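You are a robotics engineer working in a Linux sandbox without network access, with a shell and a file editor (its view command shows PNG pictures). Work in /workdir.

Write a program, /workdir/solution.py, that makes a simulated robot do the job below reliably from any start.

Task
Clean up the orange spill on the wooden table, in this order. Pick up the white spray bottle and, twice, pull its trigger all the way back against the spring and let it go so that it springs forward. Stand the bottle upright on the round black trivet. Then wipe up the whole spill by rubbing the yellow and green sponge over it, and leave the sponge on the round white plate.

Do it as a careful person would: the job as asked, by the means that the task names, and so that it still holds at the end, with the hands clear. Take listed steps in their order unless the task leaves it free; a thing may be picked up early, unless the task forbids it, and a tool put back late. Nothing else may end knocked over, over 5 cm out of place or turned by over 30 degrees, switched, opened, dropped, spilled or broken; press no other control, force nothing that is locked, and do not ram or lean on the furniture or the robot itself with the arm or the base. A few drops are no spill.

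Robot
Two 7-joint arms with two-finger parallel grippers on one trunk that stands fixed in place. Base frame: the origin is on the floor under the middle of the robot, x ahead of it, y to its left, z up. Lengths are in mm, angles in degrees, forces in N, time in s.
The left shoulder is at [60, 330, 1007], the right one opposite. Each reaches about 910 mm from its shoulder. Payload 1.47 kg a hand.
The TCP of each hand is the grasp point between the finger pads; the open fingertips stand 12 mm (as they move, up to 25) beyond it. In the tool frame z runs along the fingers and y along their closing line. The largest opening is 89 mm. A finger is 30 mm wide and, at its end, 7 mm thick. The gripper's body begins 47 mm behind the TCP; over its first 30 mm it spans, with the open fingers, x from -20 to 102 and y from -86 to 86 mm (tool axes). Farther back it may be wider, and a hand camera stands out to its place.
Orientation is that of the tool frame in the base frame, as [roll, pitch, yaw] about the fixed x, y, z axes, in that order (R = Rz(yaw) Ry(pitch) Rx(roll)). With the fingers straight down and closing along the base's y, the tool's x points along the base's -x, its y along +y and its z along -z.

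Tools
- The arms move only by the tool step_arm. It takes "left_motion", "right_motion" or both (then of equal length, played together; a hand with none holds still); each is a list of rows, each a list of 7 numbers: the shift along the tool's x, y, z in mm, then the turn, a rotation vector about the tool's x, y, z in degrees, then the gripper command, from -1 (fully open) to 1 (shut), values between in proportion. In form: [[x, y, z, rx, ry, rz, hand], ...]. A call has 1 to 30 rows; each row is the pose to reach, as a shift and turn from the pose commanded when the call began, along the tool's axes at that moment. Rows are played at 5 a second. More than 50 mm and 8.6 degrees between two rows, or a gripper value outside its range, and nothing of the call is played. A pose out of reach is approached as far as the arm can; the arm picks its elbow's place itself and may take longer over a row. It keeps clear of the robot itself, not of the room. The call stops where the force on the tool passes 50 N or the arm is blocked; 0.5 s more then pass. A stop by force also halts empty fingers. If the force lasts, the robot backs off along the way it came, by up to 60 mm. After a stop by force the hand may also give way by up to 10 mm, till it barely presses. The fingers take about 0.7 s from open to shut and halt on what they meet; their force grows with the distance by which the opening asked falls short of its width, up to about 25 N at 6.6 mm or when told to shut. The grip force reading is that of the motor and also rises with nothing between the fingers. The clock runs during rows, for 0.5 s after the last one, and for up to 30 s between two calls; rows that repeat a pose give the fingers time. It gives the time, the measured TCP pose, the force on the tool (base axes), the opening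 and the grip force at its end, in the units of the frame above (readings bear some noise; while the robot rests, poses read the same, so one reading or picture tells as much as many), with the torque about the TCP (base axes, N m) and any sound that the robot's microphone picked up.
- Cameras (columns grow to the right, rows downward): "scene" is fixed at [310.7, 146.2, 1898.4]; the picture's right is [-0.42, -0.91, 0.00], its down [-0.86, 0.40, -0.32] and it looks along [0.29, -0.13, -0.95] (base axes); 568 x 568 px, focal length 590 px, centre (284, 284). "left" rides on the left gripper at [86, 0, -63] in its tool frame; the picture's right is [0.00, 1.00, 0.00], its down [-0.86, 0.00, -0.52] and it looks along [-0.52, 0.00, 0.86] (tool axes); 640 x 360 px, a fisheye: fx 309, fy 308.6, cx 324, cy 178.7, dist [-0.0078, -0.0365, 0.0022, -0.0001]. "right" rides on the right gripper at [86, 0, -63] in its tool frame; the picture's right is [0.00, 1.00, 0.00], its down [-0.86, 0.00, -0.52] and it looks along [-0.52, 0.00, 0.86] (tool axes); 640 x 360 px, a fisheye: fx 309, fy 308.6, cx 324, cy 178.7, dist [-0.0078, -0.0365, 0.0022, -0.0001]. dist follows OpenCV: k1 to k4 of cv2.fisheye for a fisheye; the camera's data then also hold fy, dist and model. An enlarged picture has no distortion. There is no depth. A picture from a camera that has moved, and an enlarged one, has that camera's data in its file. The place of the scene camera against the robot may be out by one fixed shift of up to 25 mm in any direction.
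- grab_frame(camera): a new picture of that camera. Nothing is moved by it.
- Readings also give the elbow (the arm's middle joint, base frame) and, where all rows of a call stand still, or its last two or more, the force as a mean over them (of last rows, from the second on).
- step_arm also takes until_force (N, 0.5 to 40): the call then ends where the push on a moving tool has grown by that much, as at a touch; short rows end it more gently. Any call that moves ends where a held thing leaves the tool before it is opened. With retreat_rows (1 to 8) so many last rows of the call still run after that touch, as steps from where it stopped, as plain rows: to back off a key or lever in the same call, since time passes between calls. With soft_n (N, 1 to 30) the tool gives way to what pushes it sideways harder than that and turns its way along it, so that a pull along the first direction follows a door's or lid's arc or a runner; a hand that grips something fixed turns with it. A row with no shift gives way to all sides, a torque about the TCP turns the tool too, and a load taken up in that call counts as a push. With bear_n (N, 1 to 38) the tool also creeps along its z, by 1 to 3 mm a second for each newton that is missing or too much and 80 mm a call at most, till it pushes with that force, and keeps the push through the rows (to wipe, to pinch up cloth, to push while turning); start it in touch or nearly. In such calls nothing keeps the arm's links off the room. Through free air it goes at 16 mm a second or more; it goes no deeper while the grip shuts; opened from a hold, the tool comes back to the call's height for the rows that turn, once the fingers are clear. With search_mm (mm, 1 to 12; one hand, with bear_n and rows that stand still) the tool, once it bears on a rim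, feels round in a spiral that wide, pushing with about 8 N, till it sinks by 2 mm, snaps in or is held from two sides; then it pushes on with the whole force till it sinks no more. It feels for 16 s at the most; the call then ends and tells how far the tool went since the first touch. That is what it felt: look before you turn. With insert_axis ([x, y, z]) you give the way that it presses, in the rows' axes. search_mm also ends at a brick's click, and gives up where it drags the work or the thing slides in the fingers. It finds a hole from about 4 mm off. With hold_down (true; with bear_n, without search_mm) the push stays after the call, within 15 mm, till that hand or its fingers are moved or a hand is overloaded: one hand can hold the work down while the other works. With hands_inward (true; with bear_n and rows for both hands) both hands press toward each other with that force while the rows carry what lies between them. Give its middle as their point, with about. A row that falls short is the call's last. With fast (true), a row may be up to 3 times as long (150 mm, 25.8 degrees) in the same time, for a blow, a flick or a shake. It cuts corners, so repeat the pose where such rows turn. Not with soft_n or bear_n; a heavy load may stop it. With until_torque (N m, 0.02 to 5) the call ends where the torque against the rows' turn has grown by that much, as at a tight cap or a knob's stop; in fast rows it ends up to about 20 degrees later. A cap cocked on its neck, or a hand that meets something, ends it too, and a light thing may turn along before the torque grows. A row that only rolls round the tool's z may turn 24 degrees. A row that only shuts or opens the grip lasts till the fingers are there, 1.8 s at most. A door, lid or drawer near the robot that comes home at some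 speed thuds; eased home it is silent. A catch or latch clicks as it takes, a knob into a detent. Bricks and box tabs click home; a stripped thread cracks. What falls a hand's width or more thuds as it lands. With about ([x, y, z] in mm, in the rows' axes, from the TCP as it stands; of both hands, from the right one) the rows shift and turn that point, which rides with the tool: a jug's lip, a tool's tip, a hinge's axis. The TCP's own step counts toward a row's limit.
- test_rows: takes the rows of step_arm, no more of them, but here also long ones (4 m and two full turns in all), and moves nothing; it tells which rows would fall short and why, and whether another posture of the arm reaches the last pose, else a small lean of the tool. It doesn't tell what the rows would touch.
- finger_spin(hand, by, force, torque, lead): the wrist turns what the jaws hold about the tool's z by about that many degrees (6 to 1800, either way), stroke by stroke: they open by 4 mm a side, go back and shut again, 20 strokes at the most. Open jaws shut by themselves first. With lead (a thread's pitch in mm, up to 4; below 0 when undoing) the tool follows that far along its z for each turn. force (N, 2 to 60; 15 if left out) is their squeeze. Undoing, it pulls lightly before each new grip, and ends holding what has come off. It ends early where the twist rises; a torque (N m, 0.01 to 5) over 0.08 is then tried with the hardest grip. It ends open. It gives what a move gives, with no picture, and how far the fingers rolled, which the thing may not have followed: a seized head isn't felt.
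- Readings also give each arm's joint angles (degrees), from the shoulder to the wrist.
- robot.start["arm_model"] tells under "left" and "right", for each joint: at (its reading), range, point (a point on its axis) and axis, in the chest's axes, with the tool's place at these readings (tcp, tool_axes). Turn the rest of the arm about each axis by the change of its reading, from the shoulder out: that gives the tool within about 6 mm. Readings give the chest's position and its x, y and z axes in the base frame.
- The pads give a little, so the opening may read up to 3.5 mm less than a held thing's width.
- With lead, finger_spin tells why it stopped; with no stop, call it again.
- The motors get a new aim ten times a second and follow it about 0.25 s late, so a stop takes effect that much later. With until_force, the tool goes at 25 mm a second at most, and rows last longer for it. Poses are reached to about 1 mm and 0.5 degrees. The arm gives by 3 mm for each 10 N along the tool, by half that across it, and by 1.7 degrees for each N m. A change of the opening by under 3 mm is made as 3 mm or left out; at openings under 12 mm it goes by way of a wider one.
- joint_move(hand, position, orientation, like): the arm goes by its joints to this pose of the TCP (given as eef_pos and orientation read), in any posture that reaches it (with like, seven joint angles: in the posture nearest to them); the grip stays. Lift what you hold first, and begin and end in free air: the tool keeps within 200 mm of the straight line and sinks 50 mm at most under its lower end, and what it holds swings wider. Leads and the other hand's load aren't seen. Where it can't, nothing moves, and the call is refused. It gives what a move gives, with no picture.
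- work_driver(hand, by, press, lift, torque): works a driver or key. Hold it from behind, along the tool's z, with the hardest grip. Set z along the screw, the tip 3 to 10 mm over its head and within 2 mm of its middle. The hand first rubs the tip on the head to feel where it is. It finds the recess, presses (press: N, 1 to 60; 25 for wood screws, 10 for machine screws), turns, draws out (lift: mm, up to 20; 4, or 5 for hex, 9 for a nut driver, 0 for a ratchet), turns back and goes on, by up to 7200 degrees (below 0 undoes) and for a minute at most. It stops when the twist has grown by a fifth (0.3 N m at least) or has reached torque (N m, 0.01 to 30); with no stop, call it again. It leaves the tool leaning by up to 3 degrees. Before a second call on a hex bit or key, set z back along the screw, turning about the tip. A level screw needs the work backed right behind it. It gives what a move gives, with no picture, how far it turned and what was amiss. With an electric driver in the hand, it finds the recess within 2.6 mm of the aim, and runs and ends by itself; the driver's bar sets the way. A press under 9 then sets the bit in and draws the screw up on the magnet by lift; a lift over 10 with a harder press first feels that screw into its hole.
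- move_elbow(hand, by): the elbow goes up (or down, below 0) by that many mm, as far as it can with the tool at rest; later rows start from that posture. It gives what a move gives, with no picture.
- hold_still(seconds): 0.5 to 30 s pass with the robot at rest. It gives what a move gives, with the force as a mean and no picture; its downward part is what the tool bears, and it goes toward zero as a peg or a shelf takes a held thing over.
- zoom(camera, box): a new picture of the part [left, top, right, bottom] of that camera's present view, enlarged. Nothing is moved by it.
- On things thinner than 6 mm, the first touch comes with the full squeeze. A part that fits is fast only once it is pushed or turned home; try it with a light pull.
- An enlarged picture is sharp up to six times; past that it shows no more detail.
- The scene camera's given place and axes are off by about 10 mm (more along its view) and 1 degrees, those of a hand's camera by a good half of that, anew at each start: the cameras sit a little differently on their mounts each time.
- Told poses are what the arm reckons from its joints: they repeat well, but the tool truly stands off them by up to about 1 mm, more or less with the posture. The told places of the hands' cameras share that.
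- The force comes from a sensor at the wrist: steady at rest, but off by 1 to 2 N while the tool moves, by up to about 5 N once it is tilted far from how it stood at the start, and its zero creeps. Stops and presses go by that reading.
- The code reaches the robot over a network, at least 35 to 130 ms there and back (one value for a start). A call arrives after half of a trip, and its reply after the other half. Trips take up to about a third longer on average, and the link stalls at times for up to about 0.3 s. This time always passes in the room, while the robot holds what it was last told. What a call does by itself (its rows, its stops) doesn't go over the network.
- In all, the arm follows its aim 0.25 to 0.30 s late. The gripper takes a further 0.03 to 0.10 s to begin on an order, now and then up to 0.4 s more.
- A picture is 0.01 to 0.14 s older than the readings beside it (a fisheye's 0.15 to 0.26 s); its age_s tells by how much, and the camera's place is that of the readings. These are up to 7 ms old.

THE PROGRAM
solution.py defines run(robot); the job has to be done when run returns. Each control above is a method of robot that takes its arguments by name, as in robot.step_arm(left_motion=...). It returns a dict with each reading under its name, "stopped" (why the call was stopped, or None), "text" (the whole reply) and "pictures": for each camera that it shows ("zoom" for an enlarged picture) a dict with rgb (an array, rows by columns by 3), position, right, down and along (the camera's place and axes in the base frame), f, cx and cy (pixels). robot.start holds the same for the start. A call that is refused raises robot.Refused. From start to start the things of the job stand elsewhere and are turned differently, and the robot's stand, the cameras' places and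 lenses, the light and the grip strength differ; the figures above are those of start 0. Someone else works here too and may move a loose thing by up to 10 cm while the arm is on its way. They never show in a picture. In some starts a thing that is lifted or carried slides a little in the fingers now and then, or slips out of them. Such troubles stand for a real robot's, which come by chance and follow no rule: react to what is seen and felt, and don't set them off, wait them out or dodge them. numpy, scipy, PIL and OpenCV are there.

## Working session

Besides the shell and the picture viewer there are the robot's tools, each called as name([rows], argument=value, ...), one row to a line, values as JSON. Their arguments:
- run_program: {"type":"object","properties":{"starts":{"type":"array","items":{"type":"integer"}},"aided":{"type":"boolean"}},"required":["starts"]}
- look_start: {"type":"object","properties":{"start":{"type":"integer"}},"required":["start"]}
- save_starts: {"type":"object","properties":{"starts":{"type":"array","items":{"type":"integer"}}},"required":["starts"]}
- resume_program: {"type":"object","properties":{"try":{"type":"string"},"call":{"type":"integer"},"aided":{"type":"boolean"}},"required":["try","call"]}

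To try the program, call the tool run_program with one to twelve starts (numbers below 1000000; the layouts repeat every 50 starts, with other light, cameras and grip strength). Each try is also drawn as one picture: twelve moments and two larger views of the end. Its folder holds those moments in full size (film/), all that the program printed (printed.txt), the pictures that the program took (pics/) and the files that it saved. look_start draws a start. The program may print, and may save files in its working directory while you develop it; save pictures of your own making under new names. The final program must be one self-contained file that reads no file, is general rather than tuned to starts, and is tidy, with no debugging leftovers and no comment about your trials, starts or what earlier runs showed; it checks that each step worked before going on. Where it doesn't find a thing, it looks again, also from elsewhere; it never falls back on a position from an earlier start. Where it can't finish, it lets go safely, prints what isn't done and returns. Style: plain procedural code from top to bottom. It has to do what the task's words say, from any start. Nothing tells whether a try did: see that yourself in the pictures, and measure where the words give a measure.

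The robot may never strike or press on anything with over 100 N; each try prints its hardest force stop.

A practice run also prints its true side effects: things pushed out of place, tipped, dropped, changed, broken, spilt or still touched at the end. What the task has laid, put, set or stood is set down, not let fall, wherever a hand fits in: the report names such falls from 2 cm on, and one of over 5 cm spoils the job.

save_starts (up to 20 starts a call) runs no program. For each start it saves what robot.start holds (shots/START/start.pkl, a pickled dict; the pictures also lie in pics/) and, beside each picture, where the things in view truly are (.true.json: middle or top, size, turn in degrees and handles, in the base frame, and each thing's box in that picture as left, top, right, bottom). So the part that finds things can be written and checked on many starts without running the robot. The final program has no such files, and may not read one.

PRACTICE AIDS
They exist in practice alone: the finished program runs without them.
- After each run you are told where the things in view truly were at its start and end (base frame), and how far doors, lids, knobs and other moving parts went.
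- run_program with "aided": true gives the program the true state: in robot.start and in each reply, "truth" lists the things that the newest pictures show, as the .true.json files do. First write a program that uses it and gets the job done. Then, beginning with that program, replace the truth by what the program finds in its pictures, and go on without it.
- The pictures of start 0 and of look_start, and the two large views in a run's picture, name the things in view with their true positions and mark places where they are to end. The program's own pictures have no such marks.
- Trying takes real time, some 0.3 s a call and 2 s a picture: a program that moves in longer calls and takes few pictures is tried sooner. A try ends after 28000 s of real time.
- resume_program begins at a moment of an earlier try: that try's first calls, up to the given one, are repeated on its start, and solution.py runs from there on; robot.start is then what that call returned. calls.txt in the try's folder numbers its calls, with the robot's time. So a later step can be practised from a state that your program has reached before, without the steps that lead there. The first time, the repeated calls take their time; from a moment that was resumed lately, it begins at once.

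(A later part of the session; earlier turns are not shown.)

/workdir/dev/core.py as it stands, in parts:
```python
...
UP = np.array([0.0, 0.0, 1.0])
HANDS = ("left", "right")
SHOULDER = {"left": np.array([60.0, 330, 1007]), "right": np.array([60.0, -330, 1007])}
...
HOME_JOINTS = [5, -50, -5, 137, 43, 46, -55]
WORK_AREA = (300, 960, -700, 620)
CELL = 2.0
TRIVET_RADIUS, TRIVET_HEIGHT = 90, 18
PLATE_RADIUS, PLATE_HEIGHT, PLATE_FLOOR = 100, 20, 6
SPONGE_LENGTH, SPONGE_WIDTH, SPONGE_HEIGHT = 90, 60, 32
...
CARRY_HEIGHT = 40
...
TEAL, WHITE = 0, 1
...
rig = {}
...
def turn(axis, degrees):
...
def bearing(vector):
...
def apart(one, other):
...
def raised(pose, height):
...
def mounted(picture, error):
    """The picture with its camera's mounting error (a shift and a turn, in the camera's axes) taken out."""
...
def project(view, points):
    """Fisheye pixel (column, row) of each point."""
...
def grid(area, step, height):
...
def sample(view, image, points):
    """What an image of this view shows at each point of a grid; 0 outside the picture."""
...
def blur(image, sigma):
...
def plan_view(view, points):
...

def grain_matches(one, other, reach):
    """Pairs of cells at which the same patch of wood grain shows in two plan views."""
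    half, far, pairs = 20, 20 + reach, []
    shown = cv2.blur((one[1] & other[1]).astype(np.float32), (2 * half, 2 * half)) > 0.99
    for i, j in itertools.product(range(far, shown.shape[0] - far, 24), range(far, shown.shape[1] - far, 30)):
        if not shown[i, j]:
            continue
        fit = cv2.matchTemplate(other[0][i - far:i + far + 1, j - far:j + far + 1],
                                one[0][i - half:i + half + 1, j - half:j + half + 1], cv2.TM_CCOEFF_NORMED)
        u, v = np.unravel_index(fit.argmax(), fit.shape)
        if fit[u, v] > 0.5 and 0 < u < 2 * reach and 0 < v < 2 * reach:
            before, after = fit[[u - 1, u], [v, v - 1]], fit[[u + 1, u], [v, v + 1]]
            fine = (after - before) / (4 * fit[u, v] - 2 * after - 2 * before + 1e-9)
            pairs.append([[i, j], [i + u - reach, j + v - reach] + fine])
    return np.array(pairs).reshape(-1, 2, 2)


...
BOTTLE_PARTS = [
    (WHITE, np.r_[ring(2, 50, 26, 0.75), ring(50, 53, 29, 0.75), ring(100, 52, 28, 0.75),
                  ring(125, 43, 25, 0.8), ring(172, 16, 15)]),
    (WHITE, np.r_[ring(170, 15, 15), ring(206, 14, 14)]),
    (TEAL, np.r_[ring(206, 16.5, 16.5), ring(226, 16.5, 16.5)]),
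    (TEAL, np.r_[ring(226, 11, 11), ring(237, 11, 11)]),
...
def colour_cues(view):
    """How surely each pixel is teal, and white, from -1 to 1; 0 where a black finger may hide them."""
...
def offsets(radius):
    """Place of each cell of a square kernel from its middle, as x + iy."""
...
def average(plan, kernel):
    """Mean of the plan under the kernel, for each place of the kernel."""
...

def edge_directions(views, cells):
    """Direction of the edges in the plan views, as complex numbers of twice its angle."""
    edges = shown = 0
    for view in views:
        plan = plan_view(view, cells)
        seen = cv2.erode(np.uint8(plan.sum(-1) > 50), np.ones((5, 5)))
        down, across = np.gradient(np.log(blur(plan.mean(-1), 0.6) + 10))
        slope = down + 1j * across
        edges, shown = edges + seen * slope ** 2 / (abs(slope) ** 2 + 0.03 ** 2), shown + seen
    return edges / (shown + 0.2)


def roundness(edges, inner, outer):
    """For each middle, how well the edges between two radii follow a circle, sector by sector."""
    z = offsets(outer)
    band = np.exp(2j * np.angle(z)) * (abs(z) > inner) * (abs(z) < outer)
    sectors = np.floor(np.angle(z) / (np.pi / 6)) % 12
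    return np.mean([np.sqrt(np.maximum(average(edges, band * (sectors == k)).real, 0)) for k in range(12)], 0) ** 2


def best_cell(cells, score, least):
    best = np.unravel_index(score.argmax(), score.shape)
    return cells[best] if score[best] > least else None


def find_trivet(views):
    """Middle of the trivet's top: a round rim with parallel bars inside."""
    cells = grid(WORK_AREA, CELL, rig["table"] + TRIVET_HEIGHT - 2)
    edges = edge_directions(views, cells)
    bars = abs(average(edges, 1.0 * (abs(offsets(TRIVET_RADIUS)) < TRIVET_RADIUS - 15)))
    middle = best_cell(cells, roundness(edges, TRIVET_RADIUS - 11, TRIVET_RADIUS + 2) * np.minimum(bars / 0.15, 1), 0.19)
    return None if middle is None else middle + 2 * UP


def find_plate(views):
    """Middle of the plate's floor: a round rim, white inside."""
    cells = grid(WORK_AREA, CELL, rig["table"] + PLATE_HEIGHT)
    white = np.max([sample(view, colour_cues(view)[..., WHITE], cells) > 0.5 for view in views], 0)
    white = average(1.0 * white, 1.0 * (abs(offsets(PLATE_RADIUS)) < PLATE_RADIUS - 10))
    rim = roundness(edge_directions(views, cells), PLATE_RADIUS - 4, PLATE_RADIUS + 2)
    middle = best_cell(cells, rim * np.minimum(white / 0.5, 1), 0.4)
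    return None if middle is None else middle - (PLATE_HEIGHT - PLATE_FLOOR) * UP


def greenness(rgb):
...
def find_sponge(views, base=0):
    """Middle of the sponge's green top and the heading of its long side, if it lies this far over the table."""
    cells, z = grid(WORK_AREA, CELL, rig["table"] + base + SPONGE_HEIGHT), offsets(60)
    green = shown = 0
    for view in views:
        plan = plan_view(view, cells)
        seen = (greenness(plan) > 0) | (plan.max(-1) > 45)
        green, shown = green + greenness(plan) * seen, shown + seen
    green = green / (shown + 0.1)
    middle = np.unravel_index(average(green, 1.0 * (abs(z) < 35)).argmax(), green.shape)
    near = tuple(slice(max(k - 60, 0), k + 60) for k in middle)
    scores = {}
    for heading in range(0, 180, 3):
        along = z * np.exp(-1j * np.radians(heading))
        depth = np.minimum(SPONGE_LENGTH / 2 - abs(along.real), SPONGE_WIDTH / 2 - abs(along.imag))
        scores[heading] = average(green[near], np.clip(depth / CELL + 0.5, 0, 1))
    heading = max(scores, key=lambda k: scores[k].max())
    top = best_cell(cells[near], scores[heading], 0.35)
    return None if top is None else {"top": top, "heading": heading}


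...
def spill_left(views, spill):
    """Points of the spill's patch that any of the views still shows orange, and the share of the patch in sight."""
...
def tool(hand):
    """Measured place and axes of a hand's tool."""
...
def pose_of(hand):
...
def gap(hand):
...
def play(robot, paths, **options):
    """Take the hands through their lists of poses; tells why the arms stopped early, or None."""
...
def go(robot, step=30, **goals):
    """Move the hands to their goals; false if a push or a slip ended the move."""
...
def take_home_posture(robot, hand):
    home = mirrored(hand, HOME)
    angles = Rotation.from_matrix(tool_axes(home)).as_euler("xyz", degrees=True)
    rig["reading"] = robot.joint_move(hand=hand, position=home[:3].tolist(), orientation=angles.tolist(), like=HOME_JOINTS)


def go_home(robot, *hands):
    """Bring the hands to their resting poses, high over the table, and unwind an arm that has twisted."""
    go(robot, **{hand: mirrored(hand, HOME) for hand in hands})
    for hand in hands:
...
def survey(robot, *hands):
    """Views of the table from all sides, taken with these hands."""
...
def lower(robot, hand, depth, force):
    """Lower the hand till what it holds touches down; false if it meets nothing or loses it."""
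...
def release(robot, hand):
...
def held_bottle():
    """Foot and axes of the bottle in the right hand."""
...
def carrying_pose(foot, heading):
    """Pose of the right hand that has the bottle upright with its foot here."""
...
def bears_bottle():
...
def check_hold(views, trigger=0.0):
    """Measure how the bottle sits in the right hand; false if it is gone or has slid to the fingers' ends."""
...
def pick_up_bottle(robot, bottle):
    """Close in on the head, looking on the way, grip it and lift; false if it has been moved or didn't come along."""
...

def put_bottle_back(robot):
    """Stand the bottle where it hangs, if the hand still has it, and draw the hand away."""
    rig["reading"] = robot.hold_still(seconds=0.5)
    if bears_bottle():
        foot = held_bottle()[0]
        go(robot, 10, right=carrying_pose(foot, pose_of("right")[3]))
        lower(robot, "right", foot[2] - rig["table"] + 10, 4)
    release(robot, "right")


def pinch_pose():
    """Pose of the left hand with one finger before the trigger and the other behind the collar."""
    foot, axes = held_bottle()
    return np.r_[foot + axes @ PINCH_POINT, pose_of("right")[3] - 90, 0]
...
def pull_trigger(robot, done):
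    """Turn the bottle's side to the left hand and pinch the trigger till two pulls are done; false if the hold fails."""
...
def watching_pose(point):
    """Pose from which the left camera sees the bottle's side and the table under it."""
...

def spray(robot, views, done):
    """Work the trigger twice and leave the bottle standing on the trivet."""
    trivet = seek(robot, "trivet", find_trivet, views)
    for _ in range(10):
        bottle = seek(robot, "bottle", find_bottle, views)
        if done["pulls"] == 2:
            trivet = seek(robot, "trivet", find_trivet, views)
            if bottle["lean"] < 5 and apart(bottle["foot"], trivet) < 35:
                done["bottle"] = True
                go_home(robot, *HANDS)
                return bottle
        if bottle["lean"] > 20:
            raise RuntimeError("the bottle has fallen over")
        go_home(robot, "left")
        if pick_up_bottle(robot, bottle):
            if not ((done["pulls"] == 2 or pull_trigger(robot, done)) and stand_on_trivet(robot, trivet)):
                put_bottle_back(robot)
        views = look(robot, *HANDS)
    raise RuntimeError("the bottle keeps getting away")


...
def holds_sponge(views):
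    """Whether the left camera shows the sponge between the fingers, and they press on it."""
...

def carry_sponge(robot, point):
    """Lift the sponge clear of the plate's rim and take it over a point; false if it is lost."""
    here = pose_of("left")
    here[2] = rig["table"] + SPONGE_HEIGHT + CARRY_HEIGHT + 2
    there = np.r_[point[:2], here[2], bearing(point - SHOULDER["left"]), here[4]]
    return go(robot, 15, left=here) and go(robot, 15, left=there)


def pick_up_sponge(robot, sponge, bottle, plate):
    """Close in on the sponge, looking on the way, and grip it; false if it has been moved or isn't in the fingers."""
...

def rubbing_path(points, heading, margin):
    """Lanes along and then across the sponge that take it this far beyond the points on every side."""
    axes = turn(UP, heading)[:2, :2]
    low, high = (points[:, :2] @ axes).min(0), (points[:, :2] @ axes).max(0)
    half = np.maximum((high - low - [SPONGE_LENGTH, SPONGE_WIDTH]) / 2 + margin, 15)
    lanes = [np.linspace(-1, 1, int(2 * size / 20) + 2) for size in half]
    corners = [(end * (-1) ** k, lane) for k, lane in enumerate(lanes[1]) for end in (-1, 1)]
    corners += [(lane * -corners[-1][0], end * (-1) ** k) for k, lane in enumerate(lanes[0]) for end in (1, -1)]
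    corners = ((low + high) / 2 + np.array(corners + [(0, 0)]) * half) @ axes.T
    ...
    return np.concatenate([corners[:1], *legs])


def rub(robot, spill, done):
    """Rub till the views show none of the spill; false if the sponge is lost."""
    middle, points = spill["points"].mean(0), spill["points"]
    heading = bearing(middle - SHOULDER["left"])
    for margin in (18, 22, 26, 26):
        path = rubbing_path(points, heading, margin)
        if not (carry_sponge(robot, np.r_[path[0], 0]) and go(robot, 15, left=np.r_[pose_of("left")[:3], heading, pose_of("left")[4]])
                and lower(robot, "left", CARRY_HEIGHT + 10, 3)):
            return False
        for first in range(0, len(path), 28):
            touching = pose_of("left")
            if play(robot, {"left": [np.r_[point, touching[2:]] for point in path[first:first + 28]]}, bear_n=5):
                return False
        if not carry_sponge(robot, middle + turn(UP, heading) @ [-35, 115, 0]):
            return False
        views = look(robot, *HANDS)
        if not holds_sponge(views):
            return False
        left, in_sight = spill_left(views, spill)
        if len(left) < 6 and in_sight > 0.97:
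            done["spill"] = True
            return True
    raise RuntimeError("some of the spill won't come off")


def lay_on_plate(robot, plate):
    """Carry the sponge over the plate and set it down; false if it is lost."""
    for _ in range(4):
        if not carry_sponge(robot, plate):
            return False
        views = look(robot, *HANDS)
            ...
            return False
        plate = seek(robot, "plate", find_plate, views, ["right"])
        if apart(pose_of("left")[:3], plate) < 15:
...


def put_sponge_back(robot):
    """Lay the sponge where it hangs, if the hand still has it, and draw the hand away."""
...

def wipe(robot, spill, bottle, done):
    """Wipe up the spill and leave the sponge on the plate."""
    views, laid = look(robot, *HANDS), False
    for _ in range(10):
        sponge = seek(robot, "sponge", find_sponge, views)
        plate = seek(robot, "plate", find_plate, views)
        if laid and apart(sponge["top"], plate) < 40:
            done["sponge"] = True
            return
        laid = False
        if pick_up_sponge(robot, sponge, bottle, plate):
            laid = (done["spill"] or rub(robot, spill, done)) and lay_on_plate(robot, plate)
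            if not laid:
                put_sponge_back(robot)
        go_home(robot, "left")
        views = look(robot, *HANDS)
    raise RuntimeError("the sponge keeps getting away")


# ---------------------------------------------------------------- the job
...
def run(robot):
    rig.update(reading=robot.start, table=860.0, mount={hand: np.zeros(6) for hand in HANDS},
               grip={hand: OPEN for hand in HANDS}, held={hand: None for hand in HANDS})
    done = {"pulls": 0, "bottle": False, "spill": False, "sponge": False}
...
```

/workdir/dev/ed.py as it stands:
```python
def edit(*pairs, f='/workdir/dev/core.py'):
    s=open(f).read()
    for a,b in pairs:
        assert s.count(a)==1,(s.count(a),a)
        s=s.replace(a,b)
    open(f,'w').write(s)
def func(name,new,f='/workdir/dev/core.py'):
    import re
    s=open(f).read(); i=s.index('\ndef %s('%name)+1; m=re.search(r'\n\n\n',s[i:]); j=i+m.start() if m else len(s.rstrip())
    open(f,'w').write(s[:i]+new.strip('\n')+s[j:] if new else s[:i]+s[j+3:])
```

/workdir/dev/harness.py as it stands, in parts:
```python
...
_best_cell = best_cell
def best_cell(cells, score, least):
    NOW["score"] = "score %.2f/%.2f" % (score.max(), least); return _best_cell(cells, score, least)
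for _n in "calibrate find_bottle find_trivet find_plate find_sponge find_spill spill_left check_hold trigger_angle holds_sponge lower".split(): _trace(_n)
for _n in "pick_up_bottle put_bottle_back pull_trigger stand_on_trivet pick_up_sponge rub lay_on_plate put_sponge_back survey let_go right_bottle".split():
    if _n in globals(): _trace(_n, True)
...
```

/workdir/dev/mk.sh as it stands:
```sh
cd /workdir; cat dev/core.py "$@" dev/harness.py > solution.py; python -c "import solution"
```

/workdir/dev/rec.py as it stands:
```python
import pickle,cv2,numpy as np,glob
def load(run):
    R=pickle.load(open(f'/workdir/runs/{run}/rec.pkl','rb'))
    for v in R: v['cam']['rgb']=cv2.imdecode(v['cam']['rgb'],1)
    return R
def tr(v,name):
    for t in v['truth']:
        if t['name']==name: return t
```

View /tmp/m.png

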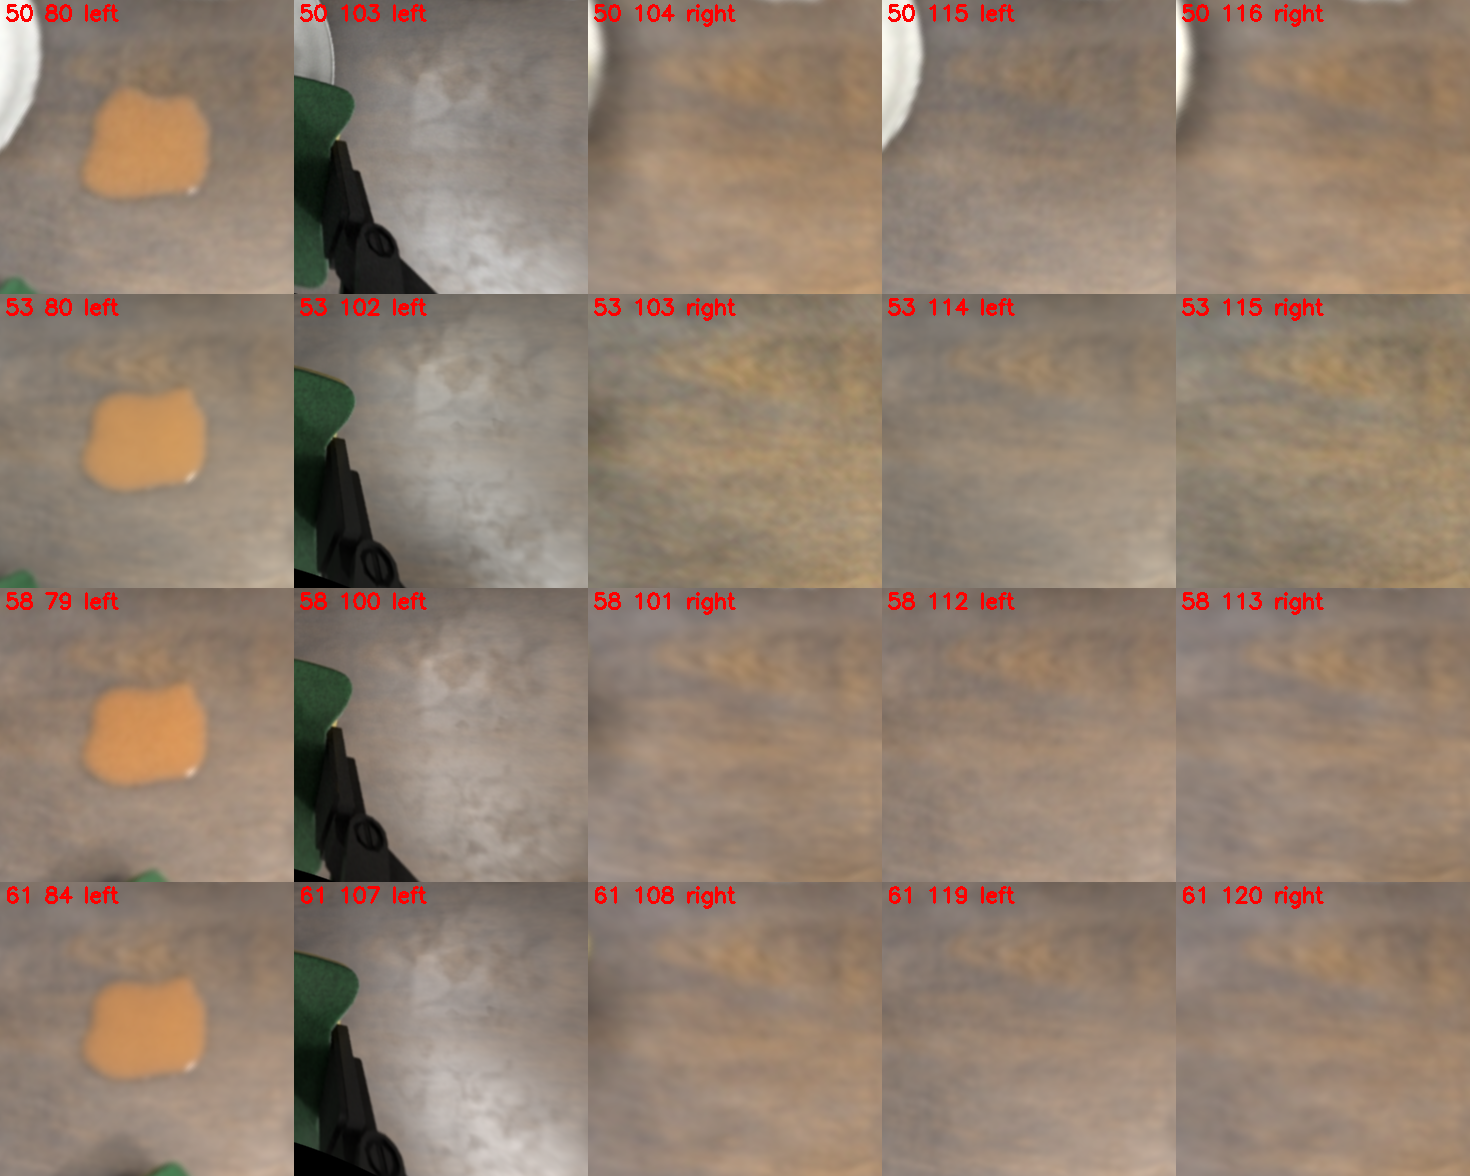

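```bash
cd /workdir; cp dev/core.py dev/core_v1.py; cat > /tmp/e.py <<'E'
import sys; sys.path.insert(0,'/workdir/dev')
from ed import *
edit(('''def grain_matches(one''','''def in_sight(view, points, solids=()):
    """1 for each point of a grid that the view shows past the hand's fingers and these convex solids, else 0."""
    mask = np.uint8(view["rgb"].max(-1) > 12)
    for solid in [*view["fingers"], *solids]:
        cv2.fillConvexPoly(mask, cv2.convexHull(np.round(project(view, solid)).astype(np.int32)), 0)
    return cv2.erode(sample(view, mask, points), np.ones((5, 5)))


def blend(views, points, cue, solids=()):
    """A cue of the plan views, averaged with more weight on near ones, and how well each point is seen (0 to 1)."""
    total = weights = 0
    for view in views:
        weight = in_sight(view, points, solids) * 400 ** 2 / np.sum((points - view["eye"]) ** 2, -1)
        total, weights = total + weight * cue(plan_view(view, points)), weights + weight
    return total / (weights + 0.1), weights / (weights + 0.1)


def grain_matches(one'''))
func('edge_directions','''
def edge_directions(plan):
    """Direction of the edges in a plan view, as complex numbers of twice its angle."""
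    down, across = np.gradient(np.log(blur(plan.mean(-1), 0.6) + 10))
    slope = down + 1j * across
    return slope ** 2 / (abs(slope) ** 2 + 0.03 ** 2)
''')
func('roundness','''
def roundness(edges, seen, inner, outer):
    """For each middle, how well the edges between two radii follow a circle, over the sectors in sight."""
    z = offsets(outer)
    sectors = np.floor(np.angle(z) / (np.pi / 6)) % 12
    fits = shares = 0
    for k in range(12):
        band = 1.0 * (abs(z) > inner) * (abs(z) < outer) * (sectors == k)
        share = np.maximum(average(seen, band), 0)
        fit = np.maximum(average(edges, band * np.exp(2j * np.angle(z))).real, 0)
        fits, shares = fits + np.sqrt(fit * share), shares + share
    return (fits / (shares + 1.5)) ** 2
''')
func('best_cell','''
def best_cell(cells, score, least, last=None):
    """The cell with the highest score, if that is enough; a thing seen before can't be far from its last place."""
    if last is not None:
        score = score * (np.linalg.norm((cells - last)[..., :2], axis=-1) < 150)
    best = np.unravel_index(score.argmax(), score.shape)
    return cells[best] if score[best] > least else None
''')
func('find_trivet','''
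def find_trivet(views, foot, axes, last=None):
    """Middle of the trivet's top, seen past the bottle: a round rim with parallel bars inside."""
    cells = grid(WORK_AREA, CELL, rig["table"] + TRIVET_HEIGHT - 2)
    bottle = [foot + corners * [1.1, 1.2, 1] @ axes.T for _, corners in BOTTLE_PARTS]
    edges, seen = blend(views, cells, edge_directions, bottle)
    inside = 1.0 * (abs(offsets(TRIVET_RADIUS)) < TRIVET_RADIUS - 15)
    bars = abs(average(edges, inside)) / (average(seen, inside) + 0.1)
    rim = roundness(edges, seen, TRIVET_RADIUS - 11, TRIVET_RADIUS + 2)
    middle = best_cell(cells, rim * np.minimum(bars / 0.25, 1), 0.27, last)
    return None if middle is None else middle + 2 * UP
''')
func('find_plate','''
def find_plate(views, last=None):
    """Middle of the plate's floor: a round rim, white inside."""
    cells = grid(WORK_AREA, CELL, rig["table"] + PLATE_HEIGHT)
    white = np.max([sample(view, colour_cues(view)[..., WHITE], cells) > 0.5 for view in views], 0)
    white = average(1.0 * white, 1.0 * (abs(offsets(PLATE_RADIUS)) < PLATE_RADIUS - 10))
    rim = roundness(*blend(views, cells, edge_directions), PLATE_RADIUS - 4, PLATE_RADIUS + 2)
    middle = best_cell(cells, rim * np.minimum(white / 0.4, 1), 0.35, last)
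    return None if middle is None else middle - (PLATE_HEIGHT - PLATE_FLOOR) * UP
''')
edit(('''    green = shown = 0
    for view in views:
        plan = plan_view(view, cells)
        seen = (greenness(plan) > 0) | (plan.max(-1) > 45)
        green, shown = green + greenness(plan) * seen, shown + seen
    green = green / (shown + 0.1)
''','''    green, _ = blend(views, cells, greenness)
'''))
func('look','''
def finger_solids(hand):
    place, axes = tool(hand)
    side, tip = gap(hand) / 2, 25 - 13 * (gap(hand) / 89) ** 2
    outline = ((side - 1, tip), (side + 9, tip), (side - 1, -50), (side + 30, -50))
    return [place + np.array([[x, sign * y, z] for x in (-16, 16) for y, z in outline]) @ axes.T for sign in (-1, 1)]


def look(robot, *hands):
    rig["reading"] = robot.hold_still(seconds=0.5)
    pictures = [dict(robot.grab_frame(camera=hand)["pictures"][hand], hand=hand, fingers=finger_solids(hand))
                for hand in hands]
    return [mounted(picture, rig["mount"][picture["hand"]]) for picture in pictures]
''')
func('seek','''
def seek(robot, name, finder, views, *known):
    """What the finder makes of these views, or else of new ones that the free hands take from elsewhere."""
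    thing = finder(views, *known)
    for _ in range(2):
        if thing is None:
            thing = finder(survey(robot, *[hand for hand in HANDS if not rig["held"][hand]]), *known)
    if thing is None:
        raise RuntimeError(f"the {name} isn't to be seen")
    return thing
''')
edit(('''    rig["reading"] = robot.joint_move(hand=hand, position=home[:3].tolist(), orientation=angles.tolist(), like=HOME_JOINTS)
''','''    try:
        rig["reading"] = robot.joint_move(hand=hand, position=home[:3].tolist(), orientation=angles.tolist(),
                                          like=HOME_JOINTS)
    except robot.Refused:
        go(robot, **{hand: home})
'''))
E
python /tmp/e.py; cat > dev/t4.py <<'E'
import sys; sys.path.insert(0,'/workdir/dev')
from core import *
import core
import rec, pickle, glob, os, time
from multiprocessing import Pool
def groups(run):
    R=rec.load(run); rig.update(pickle.load(open(f'/workdir/runs/{run}/cal.pkl','rb')))
    T={}; G=[]; last=None
    for v in R:
        for t in v['truth']: T[t['name']]=t
        rig['reading']=v['r']
        v['view']=mounted(dict(v['cam'],hand=v['name'],fingers=finger_solids(v['name'])),rig['mount'][v['name']])
        if last and (v['call']==last['call']+1 or (v['tag']==last['tag']=='survey' and v['call']<=last['call']+3)): G[-1]['v'].append(v)
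        else: G.append(dict(tag=v['tag'],v=[v],call=v['call']))
        G[-1]['T']=dict(T); G[-1]['views']=[x['view'] for x in G[-1]['v']]; last=v
    return G
SC={}
_b=core.best_cell
def bc(cells,score,least,last=None):
    best=np.unravel_index(score.argmax(),score.shape); m=score.copy(); m[np.linalg.norm(cells-cells[best],axis=-1)<60]=0; SC['s']='%.2f/%.2f'%(score.max(),m.max()); return _b(cells,score,-9,last)
core.best_cell=bc
def one(run):
    s=run[4:].ljust(8); s2=' '*8
    for g in groups(run):
        if g['tag'] in('wipe','lay_on_plate','survey'):
            s+=' |P%s %2.0f %s'%(g['tag'][:2],apart(find_plate(g['views']),np.array(g['T']['side plate']['centre'])),SC['s'])
        if g['tag'] in('wipe','pick_up_sponge','survey'):
            t=np.array(g['T']['sponge']['centre'])
            s2+=' |S%s %2.0f %s'%(g['tag'][:2],apart(find_sponge(g['views'],t[2]-876)['top'],t),SC['s'][:4])
    return s+'\n'+s2
if __name__=='__main__':
    runs=sorted(os.path.basename(p) for p in glob.glob('runs/01[01]_*'))
    for s in Pool(2).map(one,runs): print(s)
E
time python dev/t4.py
```

```text
multiprocessing.pool.RemoteTraceback: 
"""
Traceback (most recent call last):
  File "/workdir/dev/t4.py", line 26, in one
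    s+=' |P%s %2.0f %s'%(g['tag'][:2],apart(find_plate(g['views']),np.array(g['T']['side plate']['centre'])),SC['s'])
                                            ~~~~~~~~~~^^^^^^^^^^^^
  File "/workdir/dev/core.py", line 370, in find_plate
    rim = roundness(*blend(views, cells, edge_directions), PLATE_RADIUS - 4, PLATE_RADIUS + 2)
                     ~~~~~^^^^^^^^^^^^^^^^^^^^^^^^^^^^^^^
  File "/workdir/dev/core.py", line 137, in blend
    weight = in_sight(view, points, solids) * 400 ** 2 / np.sum((points - view["eye"]) ** 2, -1)
             ~~~~~~~~~~~~~~~~~~~~~~~~~~~~~~~^~~~~~~~~~
OverflowError: Python integer 160000 out of bounds for uint8
"""

The above exception was the direct cause of the following exception:

Traceback (most recent call last):
  File "/workdir/dev/t4.py", line 33, in <module>
    for s in Pool(2).map(one,runs): print(s)
             ~~~~~~~~~~~^^^^^^^^^^
OverflowError: Python integer 160000 out of bounds for uint8

real	0m5.608s
user	0m7.450s
sys	0m0.607s
```

```bash
cd /workdir; sed -i 's|in_sight(view, points, solids) \* 400 \*\* 2 / np.sum((points - view\["eye"\]) \*\* 2, -1)|in_sight(view, points, solids) / np.sum(((points - view["eye"]) / 400) ** 2, -1)|' dev/core.py; time python dev/t4.py
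```

```text
start12  |Psu  1 0.73/0.23 |Pwi  1 0.70/0.12 |Pla  1 0.64/0.08 |Pwi  1 0.70/0.12
         |Ssu  1 0.90 |Swi  1 0.86 |Spi  2 0.96 |Spi  2 0.97 |Spi  4 0.45 |Swi  3 0.66
start2   |Psu  1 0.72/0.09 |Pwi  1 0.68/0.08 |Pla  1 0.62/0.12 |Pwi  1 0.68/0.08 |Psu  1 0.71/0.21
         |Ssu  1 0.96 |Swi  1 0.89 |Spi  1 0.97 |Spi  1 0.98 |Spi  2 0.52 |Swi  3 0.35 |Ssu  1 0.70
start50  |Psu  3 0.71/0.09 |Pwi  3 0.70/0.21 |Pla  0 0.61/0.19 |Pwi  3 0.70/0.21
         |Ssu  2 0.95 |Swi  2 0.89 |Spi  1 0.97 |Spi  2 0.98 |Spi  2 0.55 |Swi  3 0.71
start51  |Psu  3 0.72/0.13 |Pwi  1 0.71/0.17 |Pla  2 0.64/0.15 |Pwi  1 0.71/0.17
         |Ssu  2 0.86 |Swi  2 0.81 |Spi  2 0.97 |Spi  2 0.98 |Spi  4 0.50 |Swi  4 0.51
start53  |Psu  2 0.71/0.25 |Pwi  2 0.70/0.26 |Pla  0 0.56/0.23 |Pwi  2 0.69/0.25
         |Ssu  2 0.85 |Swi  2 0.90 |Spi  1 0.97 |Spi  1 0.99 |Spi  5 0.49 |Swi  3 0.50
start54  |Psu  1 0.72/0.09 |Pwi  1 0.71/0.15 |Pla  1 0.62/0.21 |Pwi  1 0.71/0.14
         |Ssu  1 0.95 |Swi  1 0.90 |Spi  1 0.97 |Spi  1 0.98 |Spi  4 0.46 |Swi  2 0.69
start55  |Psu  2 0.69/0.23 |Psu  2 0.72/0.16 |Psu  2 0.72/0.16
         |Ssu  1 0.79 |Ssu  1 0.92 |Ssu  1 0.92
start56  |Psu  3 0.73/0.28 |Pwi  4 0.72/0.27 |Pla  2 0.64/0.27 |Pwi  4 0.71/0.27
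         |Ssu  1 0.96 |Swi  2 0.87 |Spi  1 0.97 |Spi  1 0.98 |Spi  4 0.54 |Swi  3 0.75
start57  |Psu  0 0.70/0.23 |Pwi  0 0.68/0.19 |Pla  0 0.63/0.23 |Pwi  0 0.67/0.20 |Psu  0 0.71/0.23
         |Ssu  2 0.44 |Swi  0 0.90 |Spi  0 0.97 |Spi  0 0.98 |Spi  3 0.52 |Swi  3 0.48 |Ssu  2 0.76
start58  |Psu  1 0.72/0.26 |Pwi  1 0.70/0.26 |Pla  1 0.61/0.26 |Pwi  1 0.69/0.26 |Psu  1 0.72/0.26
         |Ssu  1 0.94 |Swi  1 0.86 |Spi  1 0.97 |Spi  1 0.98 |Spi  4 0.53 |Swi  4 0.35 |Ssu  2 0.64
start59  |Psu  1 0.73/0.29
         |Ssu  0 0.83
start60  |Psu  1 0.73/0.27 |Psu  1 0.72/0.28 |Pwi  1 0.72/0.27 |Pla  1 0.63/0.27 |Pwi  1 0.71/0.27
         |Ssu  1 0.65 |Ssu  1 0.95 |Swi  1 0.89 |Spi  1 0.97 |Spi  1 0.98 |Spi  4 0.49 |Swi  2 0.77
start61  |Psu  1 0.71/0.26 |Pwi  1 0.69/0.26 |Pla  1 0.63/0.27 |Pwi  1 0.68/0.26 |Psu  1 0.70/0.27
         |Ssu  0 0.95 |Swi  0 0.89 |Spi  2 0.97 |Spi  2 0.98 |Spi  3 0.42 |Swi  5 0.25 |Ssu  1 0.64
start63  |Psu  1 0.73/0.15
         |Ssu  1 0.95
real	0m45.505s
user	1m8.544s
sys	0m9.289s
```

```bash
cd /workdir; cat > /tmp/e.py <<'E'
import sys; sys.path.insert(0,'/workdir/dev')
from ed import *
edit(('rim * np.minimum(white / 0.4, 1), 0.35, last)','rim * np.minimum(white / 0.4, 1), 0.42, last)'))
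func('put_bottle_back','''
def put_bottle_back(robot):
    """Stand the bottle where it hangs, if the hand still has it, but not on the trivet's rim; draw the hand away."""
    rig["reading"] = robot.hold_still(seconds=0.5)
    if bears_bottle():
        foot = held_bottle()[0]
        if 30 < apart(foot, rig["trivet"]) < TRIVET_RADIUS + 40:
            foot = np.r_[rig["trivet"][:2], rig["table"] + CARRY_HEIGHT]
            go(robot, 10, right=raised(pose_of("right"), foot[2] - held_bottle()[0][2]))
        go(robot, 10, right=carrying_pose(foot, pose_of("right")[3]))
        lower(robot, "right", foot[2] - rig["table"] + 10, 4)
    release(robot, "right")
''')
func('stand_on_trivet','''
def track_trivet(robot, views, foot, axes):
    """Keep the trivet's place up to date; a small difference is only that of a poorer view."""
    seen = seek(robot, "trivet", find_trivet, views, foot, axes, rig["trivet"])
    if rig["trivet"] is None or apart(seen, rig["trivet"]) > 18:
        rig["trivet"] = seen


def stand_on_trivet(robot):
    """Carry the bottle to the trivet, looking before and over it, and set it down; false if the hold fails."""
    height = rig["table"] + CARRY_HEIGHT
    for short in (150, 0, 0, 0, 0):
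        foot, trivet = held_bottle()[0], rig["trivet"]
        goal = np.r_[trivet[:2] + (foot - trivet)[:2] * min(short / (apart(foot, trivet) + 1), 1), height]
        heading = bearing(goal - SHOULDER["right"]) + 10
        if foot[2] < height - 4 and not go(robot, 10, right=raised(pose_of("right"), height - foot[2])):
            return False
        if not (go(robot, 15, right=carrying_pose(goal, heading)) and bears_bottle()):
            return False
        go(robot, left=watching_pose(trivet))
        views = look(robot, *HANDS)
        if not (check_hold(views[:1]) and bears_bottle()):
            return False
        track_trivet(robot, views, *held_bottle())
        if apart(goal, rig["trivet"]) < 18:
            break
    else:
        raise RuntimeError("the bottle can't be brought over the trivet")
    go(robot, 10, right=carrying_pose(np.r_[rig["trivet"][:2], held_bottle()[0][2]], heading))
    if not lower(robot, "right", held_bottle()[0][2] - rig["trivet"][2] + 10, 4):
        return False
    release(robot, "right")
    return True
''')
func('spray','''
def spray(robot, views, done):
    """Work the trigger twice and leave the bottle standing on the trivet, as far as that is still to do."""
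    for _ in range(10):
        bottle = seek(robot, "bottle", find_bottle, views)
        track_trivet(robot, views, bottle["foot"], bottle["axes"])
        done["bottle"] = done["bottle"] and bottle["lean"] < 5 and apart(bottle["foot"], rig["trivet"]) < 35
        if done["bottle"]:
            go_home(robot, *HANDS)
            return bottle
        if bottle["lean"] > 20:
            raise RuntimeError("the bottle has fallen over")
        go_home(robot, "left")
        if pick_up_bottle(robot, bottle):
            done["bottle"] = (done["pulls"] == 2 or pull_trigger(robot, done)) and stand_on_trivet(robot)
            if not done["bottle"]:
                put_bottle_back(robot)
        views = look(robot, *HANDS)
    raise RuntimeError("the bottle keeps getting away")
''')
func('rub','''
def rub(robot, spill, done):
    """Rub till the views show none of the spill; false if the sponge is lost."""
    middle, points = spill["points"].mean(0), spill["points"]
    heading = bearing(middle - SHOULDER["left"])
    for _ in range(5):
        path = rubbing_path(points, heading)
        if not (carry_sponge(robot, path[0], heading) and lower(robot, "left", CARRY_HEIGHT + 10, 3)):
            return False
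        for first in range(0, len(path), 28):
            touching = pose_of("left")
            if play(robot, {"left": [np.r_[point, touching[2:]] for point in path[first:first + 28]]}, bear_n=5):
                return False
        if not carry_sponge(robot, middle + turn(UP, heading) @ [-35, 115, 0], heading):
            return False
        views = look(robot, *HANDS)
        if not holds_sponge(views):
            return False
        remains, shown = spill_left(views, spill)
        if len(remains) < 6 and shown > 0.97:
            done["spill"] = True
            return True
        points = remains if len(remains) >= 6 else spill["points"]
    raise RuntimeError("some of the spill won't come off")
''')
func('carry_sponge','''
def carry_sponge(robot, point, heading):
    """Lift the sponge clear of the plate's rim and take it over a point; false if it is lost."""
    here = pose_of("left")
    here[2] = rig["table"] + SPONGE_HEIGHT + CARRY_HEIGHT + 2
    return go(robot, 15, left=here) and go(robot, 15, left=np.r_[point[:2], here[2], heading, here[4]])
''')
edit(('def rubbing_path(points, heading, margin):','def rubbing_path(points, heading):'),
     ('that take it this far beyond the points','that take it beyond the points'),
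     ('/ 2 + margin, 15)','/ 2 + 18, 15)'),
     ('if not carry_sponge(robot, plate):','if not carry_sponge(robot, plate, bearing(plate - SHOULDER["left"])):'),
     ('find_plate, views, ["right"])','find_plate, views, plate)'),
     ('held={hand: None for hand in HANDS})','held={hand: None for hand in HANDS}, trivet=None)'),
     ('''        go_home(robot, *HANDS)
        print("Done''','''        spray(robot, look(robot, *HANDS), done)
        print("Done'''))
func('wipe','''
def wipe(robot, spill, bottle, done):
    """Wipe up the spill and leave the sponge on the plate."""
    laid = False
    for _ in range(10):
        views = look(robot, *HANDS)
        sponge = seek(robot, "sponge", find_sponge, views, PLATE_FLOOR * laid)
        plate = seek(robot, "plate", find_plate, views)
        go_home(robot, "left")
        if laid and apart(sponge["top"], plate) < 40:
            done["sponge"] = True
            return
        laid = False
        if pick_up_sponge(robot, sponge, bottle, plate):
            laid = (done["spill"] or rub(robot, spill, done)) and lay_on_plate(robot, plate)
            if not laid:
                put_sponge_back(robot)
    raise RuntimeError("the sponge keeps getting away")
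''')
edit(('''def best_cell(cells, score, least):
    NOW["score"] = "score %.2f/%.2f" % (score.max(), least); return _best_cell(cells, score, least)''','''def best_cell(cells, score, least, last=None):
    b = _best_cell(cells, score, -9, last)
    NOW["score"] = "score %.2f/%.2f" % (score[np.all(cells == b, -1)].max(), least); return _best_cell(cells, score, least, last)'''),f='/workdir/dev/harness.py')
E
python /tmp/e.py; sh dev/mk.sh
cat > dev/sum.py <<'E'
import sys,re,glob,os,numpy as np
for d in sorted(glob.glob('/workdir/runs/%s_*'%sys.argv[1]),key=lambda p:int(p.split('start')[-1])):
    L=open(d+'/log.txt').read().split('\n'); ev=[]
    ent=[l.split()[1] for l in L if l.strip().startswith('>')]
    std=['survey','pick_up_bottle','pull_trigger','stand_on_trivet','pick_up_sponge','rub','lay_on_plate']
    if ent!=std: ev.append('SEQ '+' '.join(e.replace('pick_up_','P').replace('put_','').replace('pull_trigger','trig').replace('stand_on_trivet','stand').replace('lay_on_plate','lay') for e in ent[1:]))
    mn={}; slide=0
    for l in L:
        m=re.search(r'< find_(trivet|plate|sponge) .*score ([-\d.]+)/',l)
        if m: mn[m[1]]=min(mn.get(m[1],9),float(m[2]))
        m=re.search(r'< find_bottle .* m ([\d.]+)',l)
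        if m: mn['bottle']=min(mn.get('bottle',9),float(m[1]))
        m=re.search(r'check_hold (\w+)  rel \[([-\d.]+), [-\d.]+, ([-\d.]+)',l)
        if m and (m[1]=='False' or abs(float(m[2]))>7 or abs(float(m[3]))>7): ev.append('hold(%s %s %s)'%(m[1][0],m[2],m[3]))
        if 'STOP' in l and 'changed by as much' not in l: ev.append('STOP@'+l.split()[0]+l[l.index('hand):')+6:][:25] if 'hand):' in l else l[-60:])
        if re.search(r'< find_\w+ None',l): ev.append(l.split()[1]+' None')
        if 'holds_sponge False' in l: ev.append('nosponge')
        if 'spill_left' in l and '[[] 1.00]' not in l: ev.append(l.strip())
    print(os.path.basename(d)[9:],' '.join('%s%.2f'%(k[0:2],v) for k,v in sorted(mn.items())),'|',L[-2][:5] if L[-2].startswith('Done') else L[-2][:80],'|','; '.join(ev))
E
python dev/sum.py 011
```

```text
50 bo0.62 pl0.59 sp0.77 tr0.11 | Done: | find_trivet None
51 bo0.77 pl0.64 sp0.49 tr0.13 | Done: | find_trivet None
53 bo0.70 pl0.57 sp0.50 tr0.16 | Done: | hold(T 2.9 12.5); find_trivet None
54 bo0.69 pl0.64 sp0.71 tr0.16 | Done: | SEQ Pbottle bottle_back Pbottle bottle_back Pbottle trig stand Psponge rub lay; STOP@.35 the held thing left the ; STOP@.56 the held thing left the ; find_trivet None
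55 bo0.75 tr0.09 | Stopped because the trivet isn't to be seen. Not done: stand the bottle on the t | SEQ Pbottle trig stand survey survey let_go; find_trivet None; find_trivet None; find_trivet None
56 bo0.77 pl0.69 sp0.78 tr0.25 | Done: | 
57 bo0.74 pl0.64 sp0.35 tr0.26 | Done: | SEQ Pbottle trig stand Psponge rub lay survey; find_sponge None
58 bo0.69 pl0.59 sp0.35 tr0.15 | Done: | SEQ Pbottle trig stand Psponge rub lay survey; find_trivet None; find_sponge None
59 bo0.72 tr0.22 | Stopped because the bottle can't be brought over the trivet. Not done: stand the | SEQ Pbottle trig stand let_go bottle_back
60 bo0.74 pl0.67 sp0.81 tr0.13 | Done: | SEQ Pbottle trig stand survey Psponge rub lay; find_trivet None
61 bo0.69 pl0.65 sp0.15 tr0.32 | Done: | SEQ Pbottle trig stand Psponge rub lay survey; find_sponge None
63 bo0.66 tr0.22 | Stopped because an arm can't reach its goal. Not done: stand the bottle on the t | SEQ Pbottle trig stand let_go bottle_back
```

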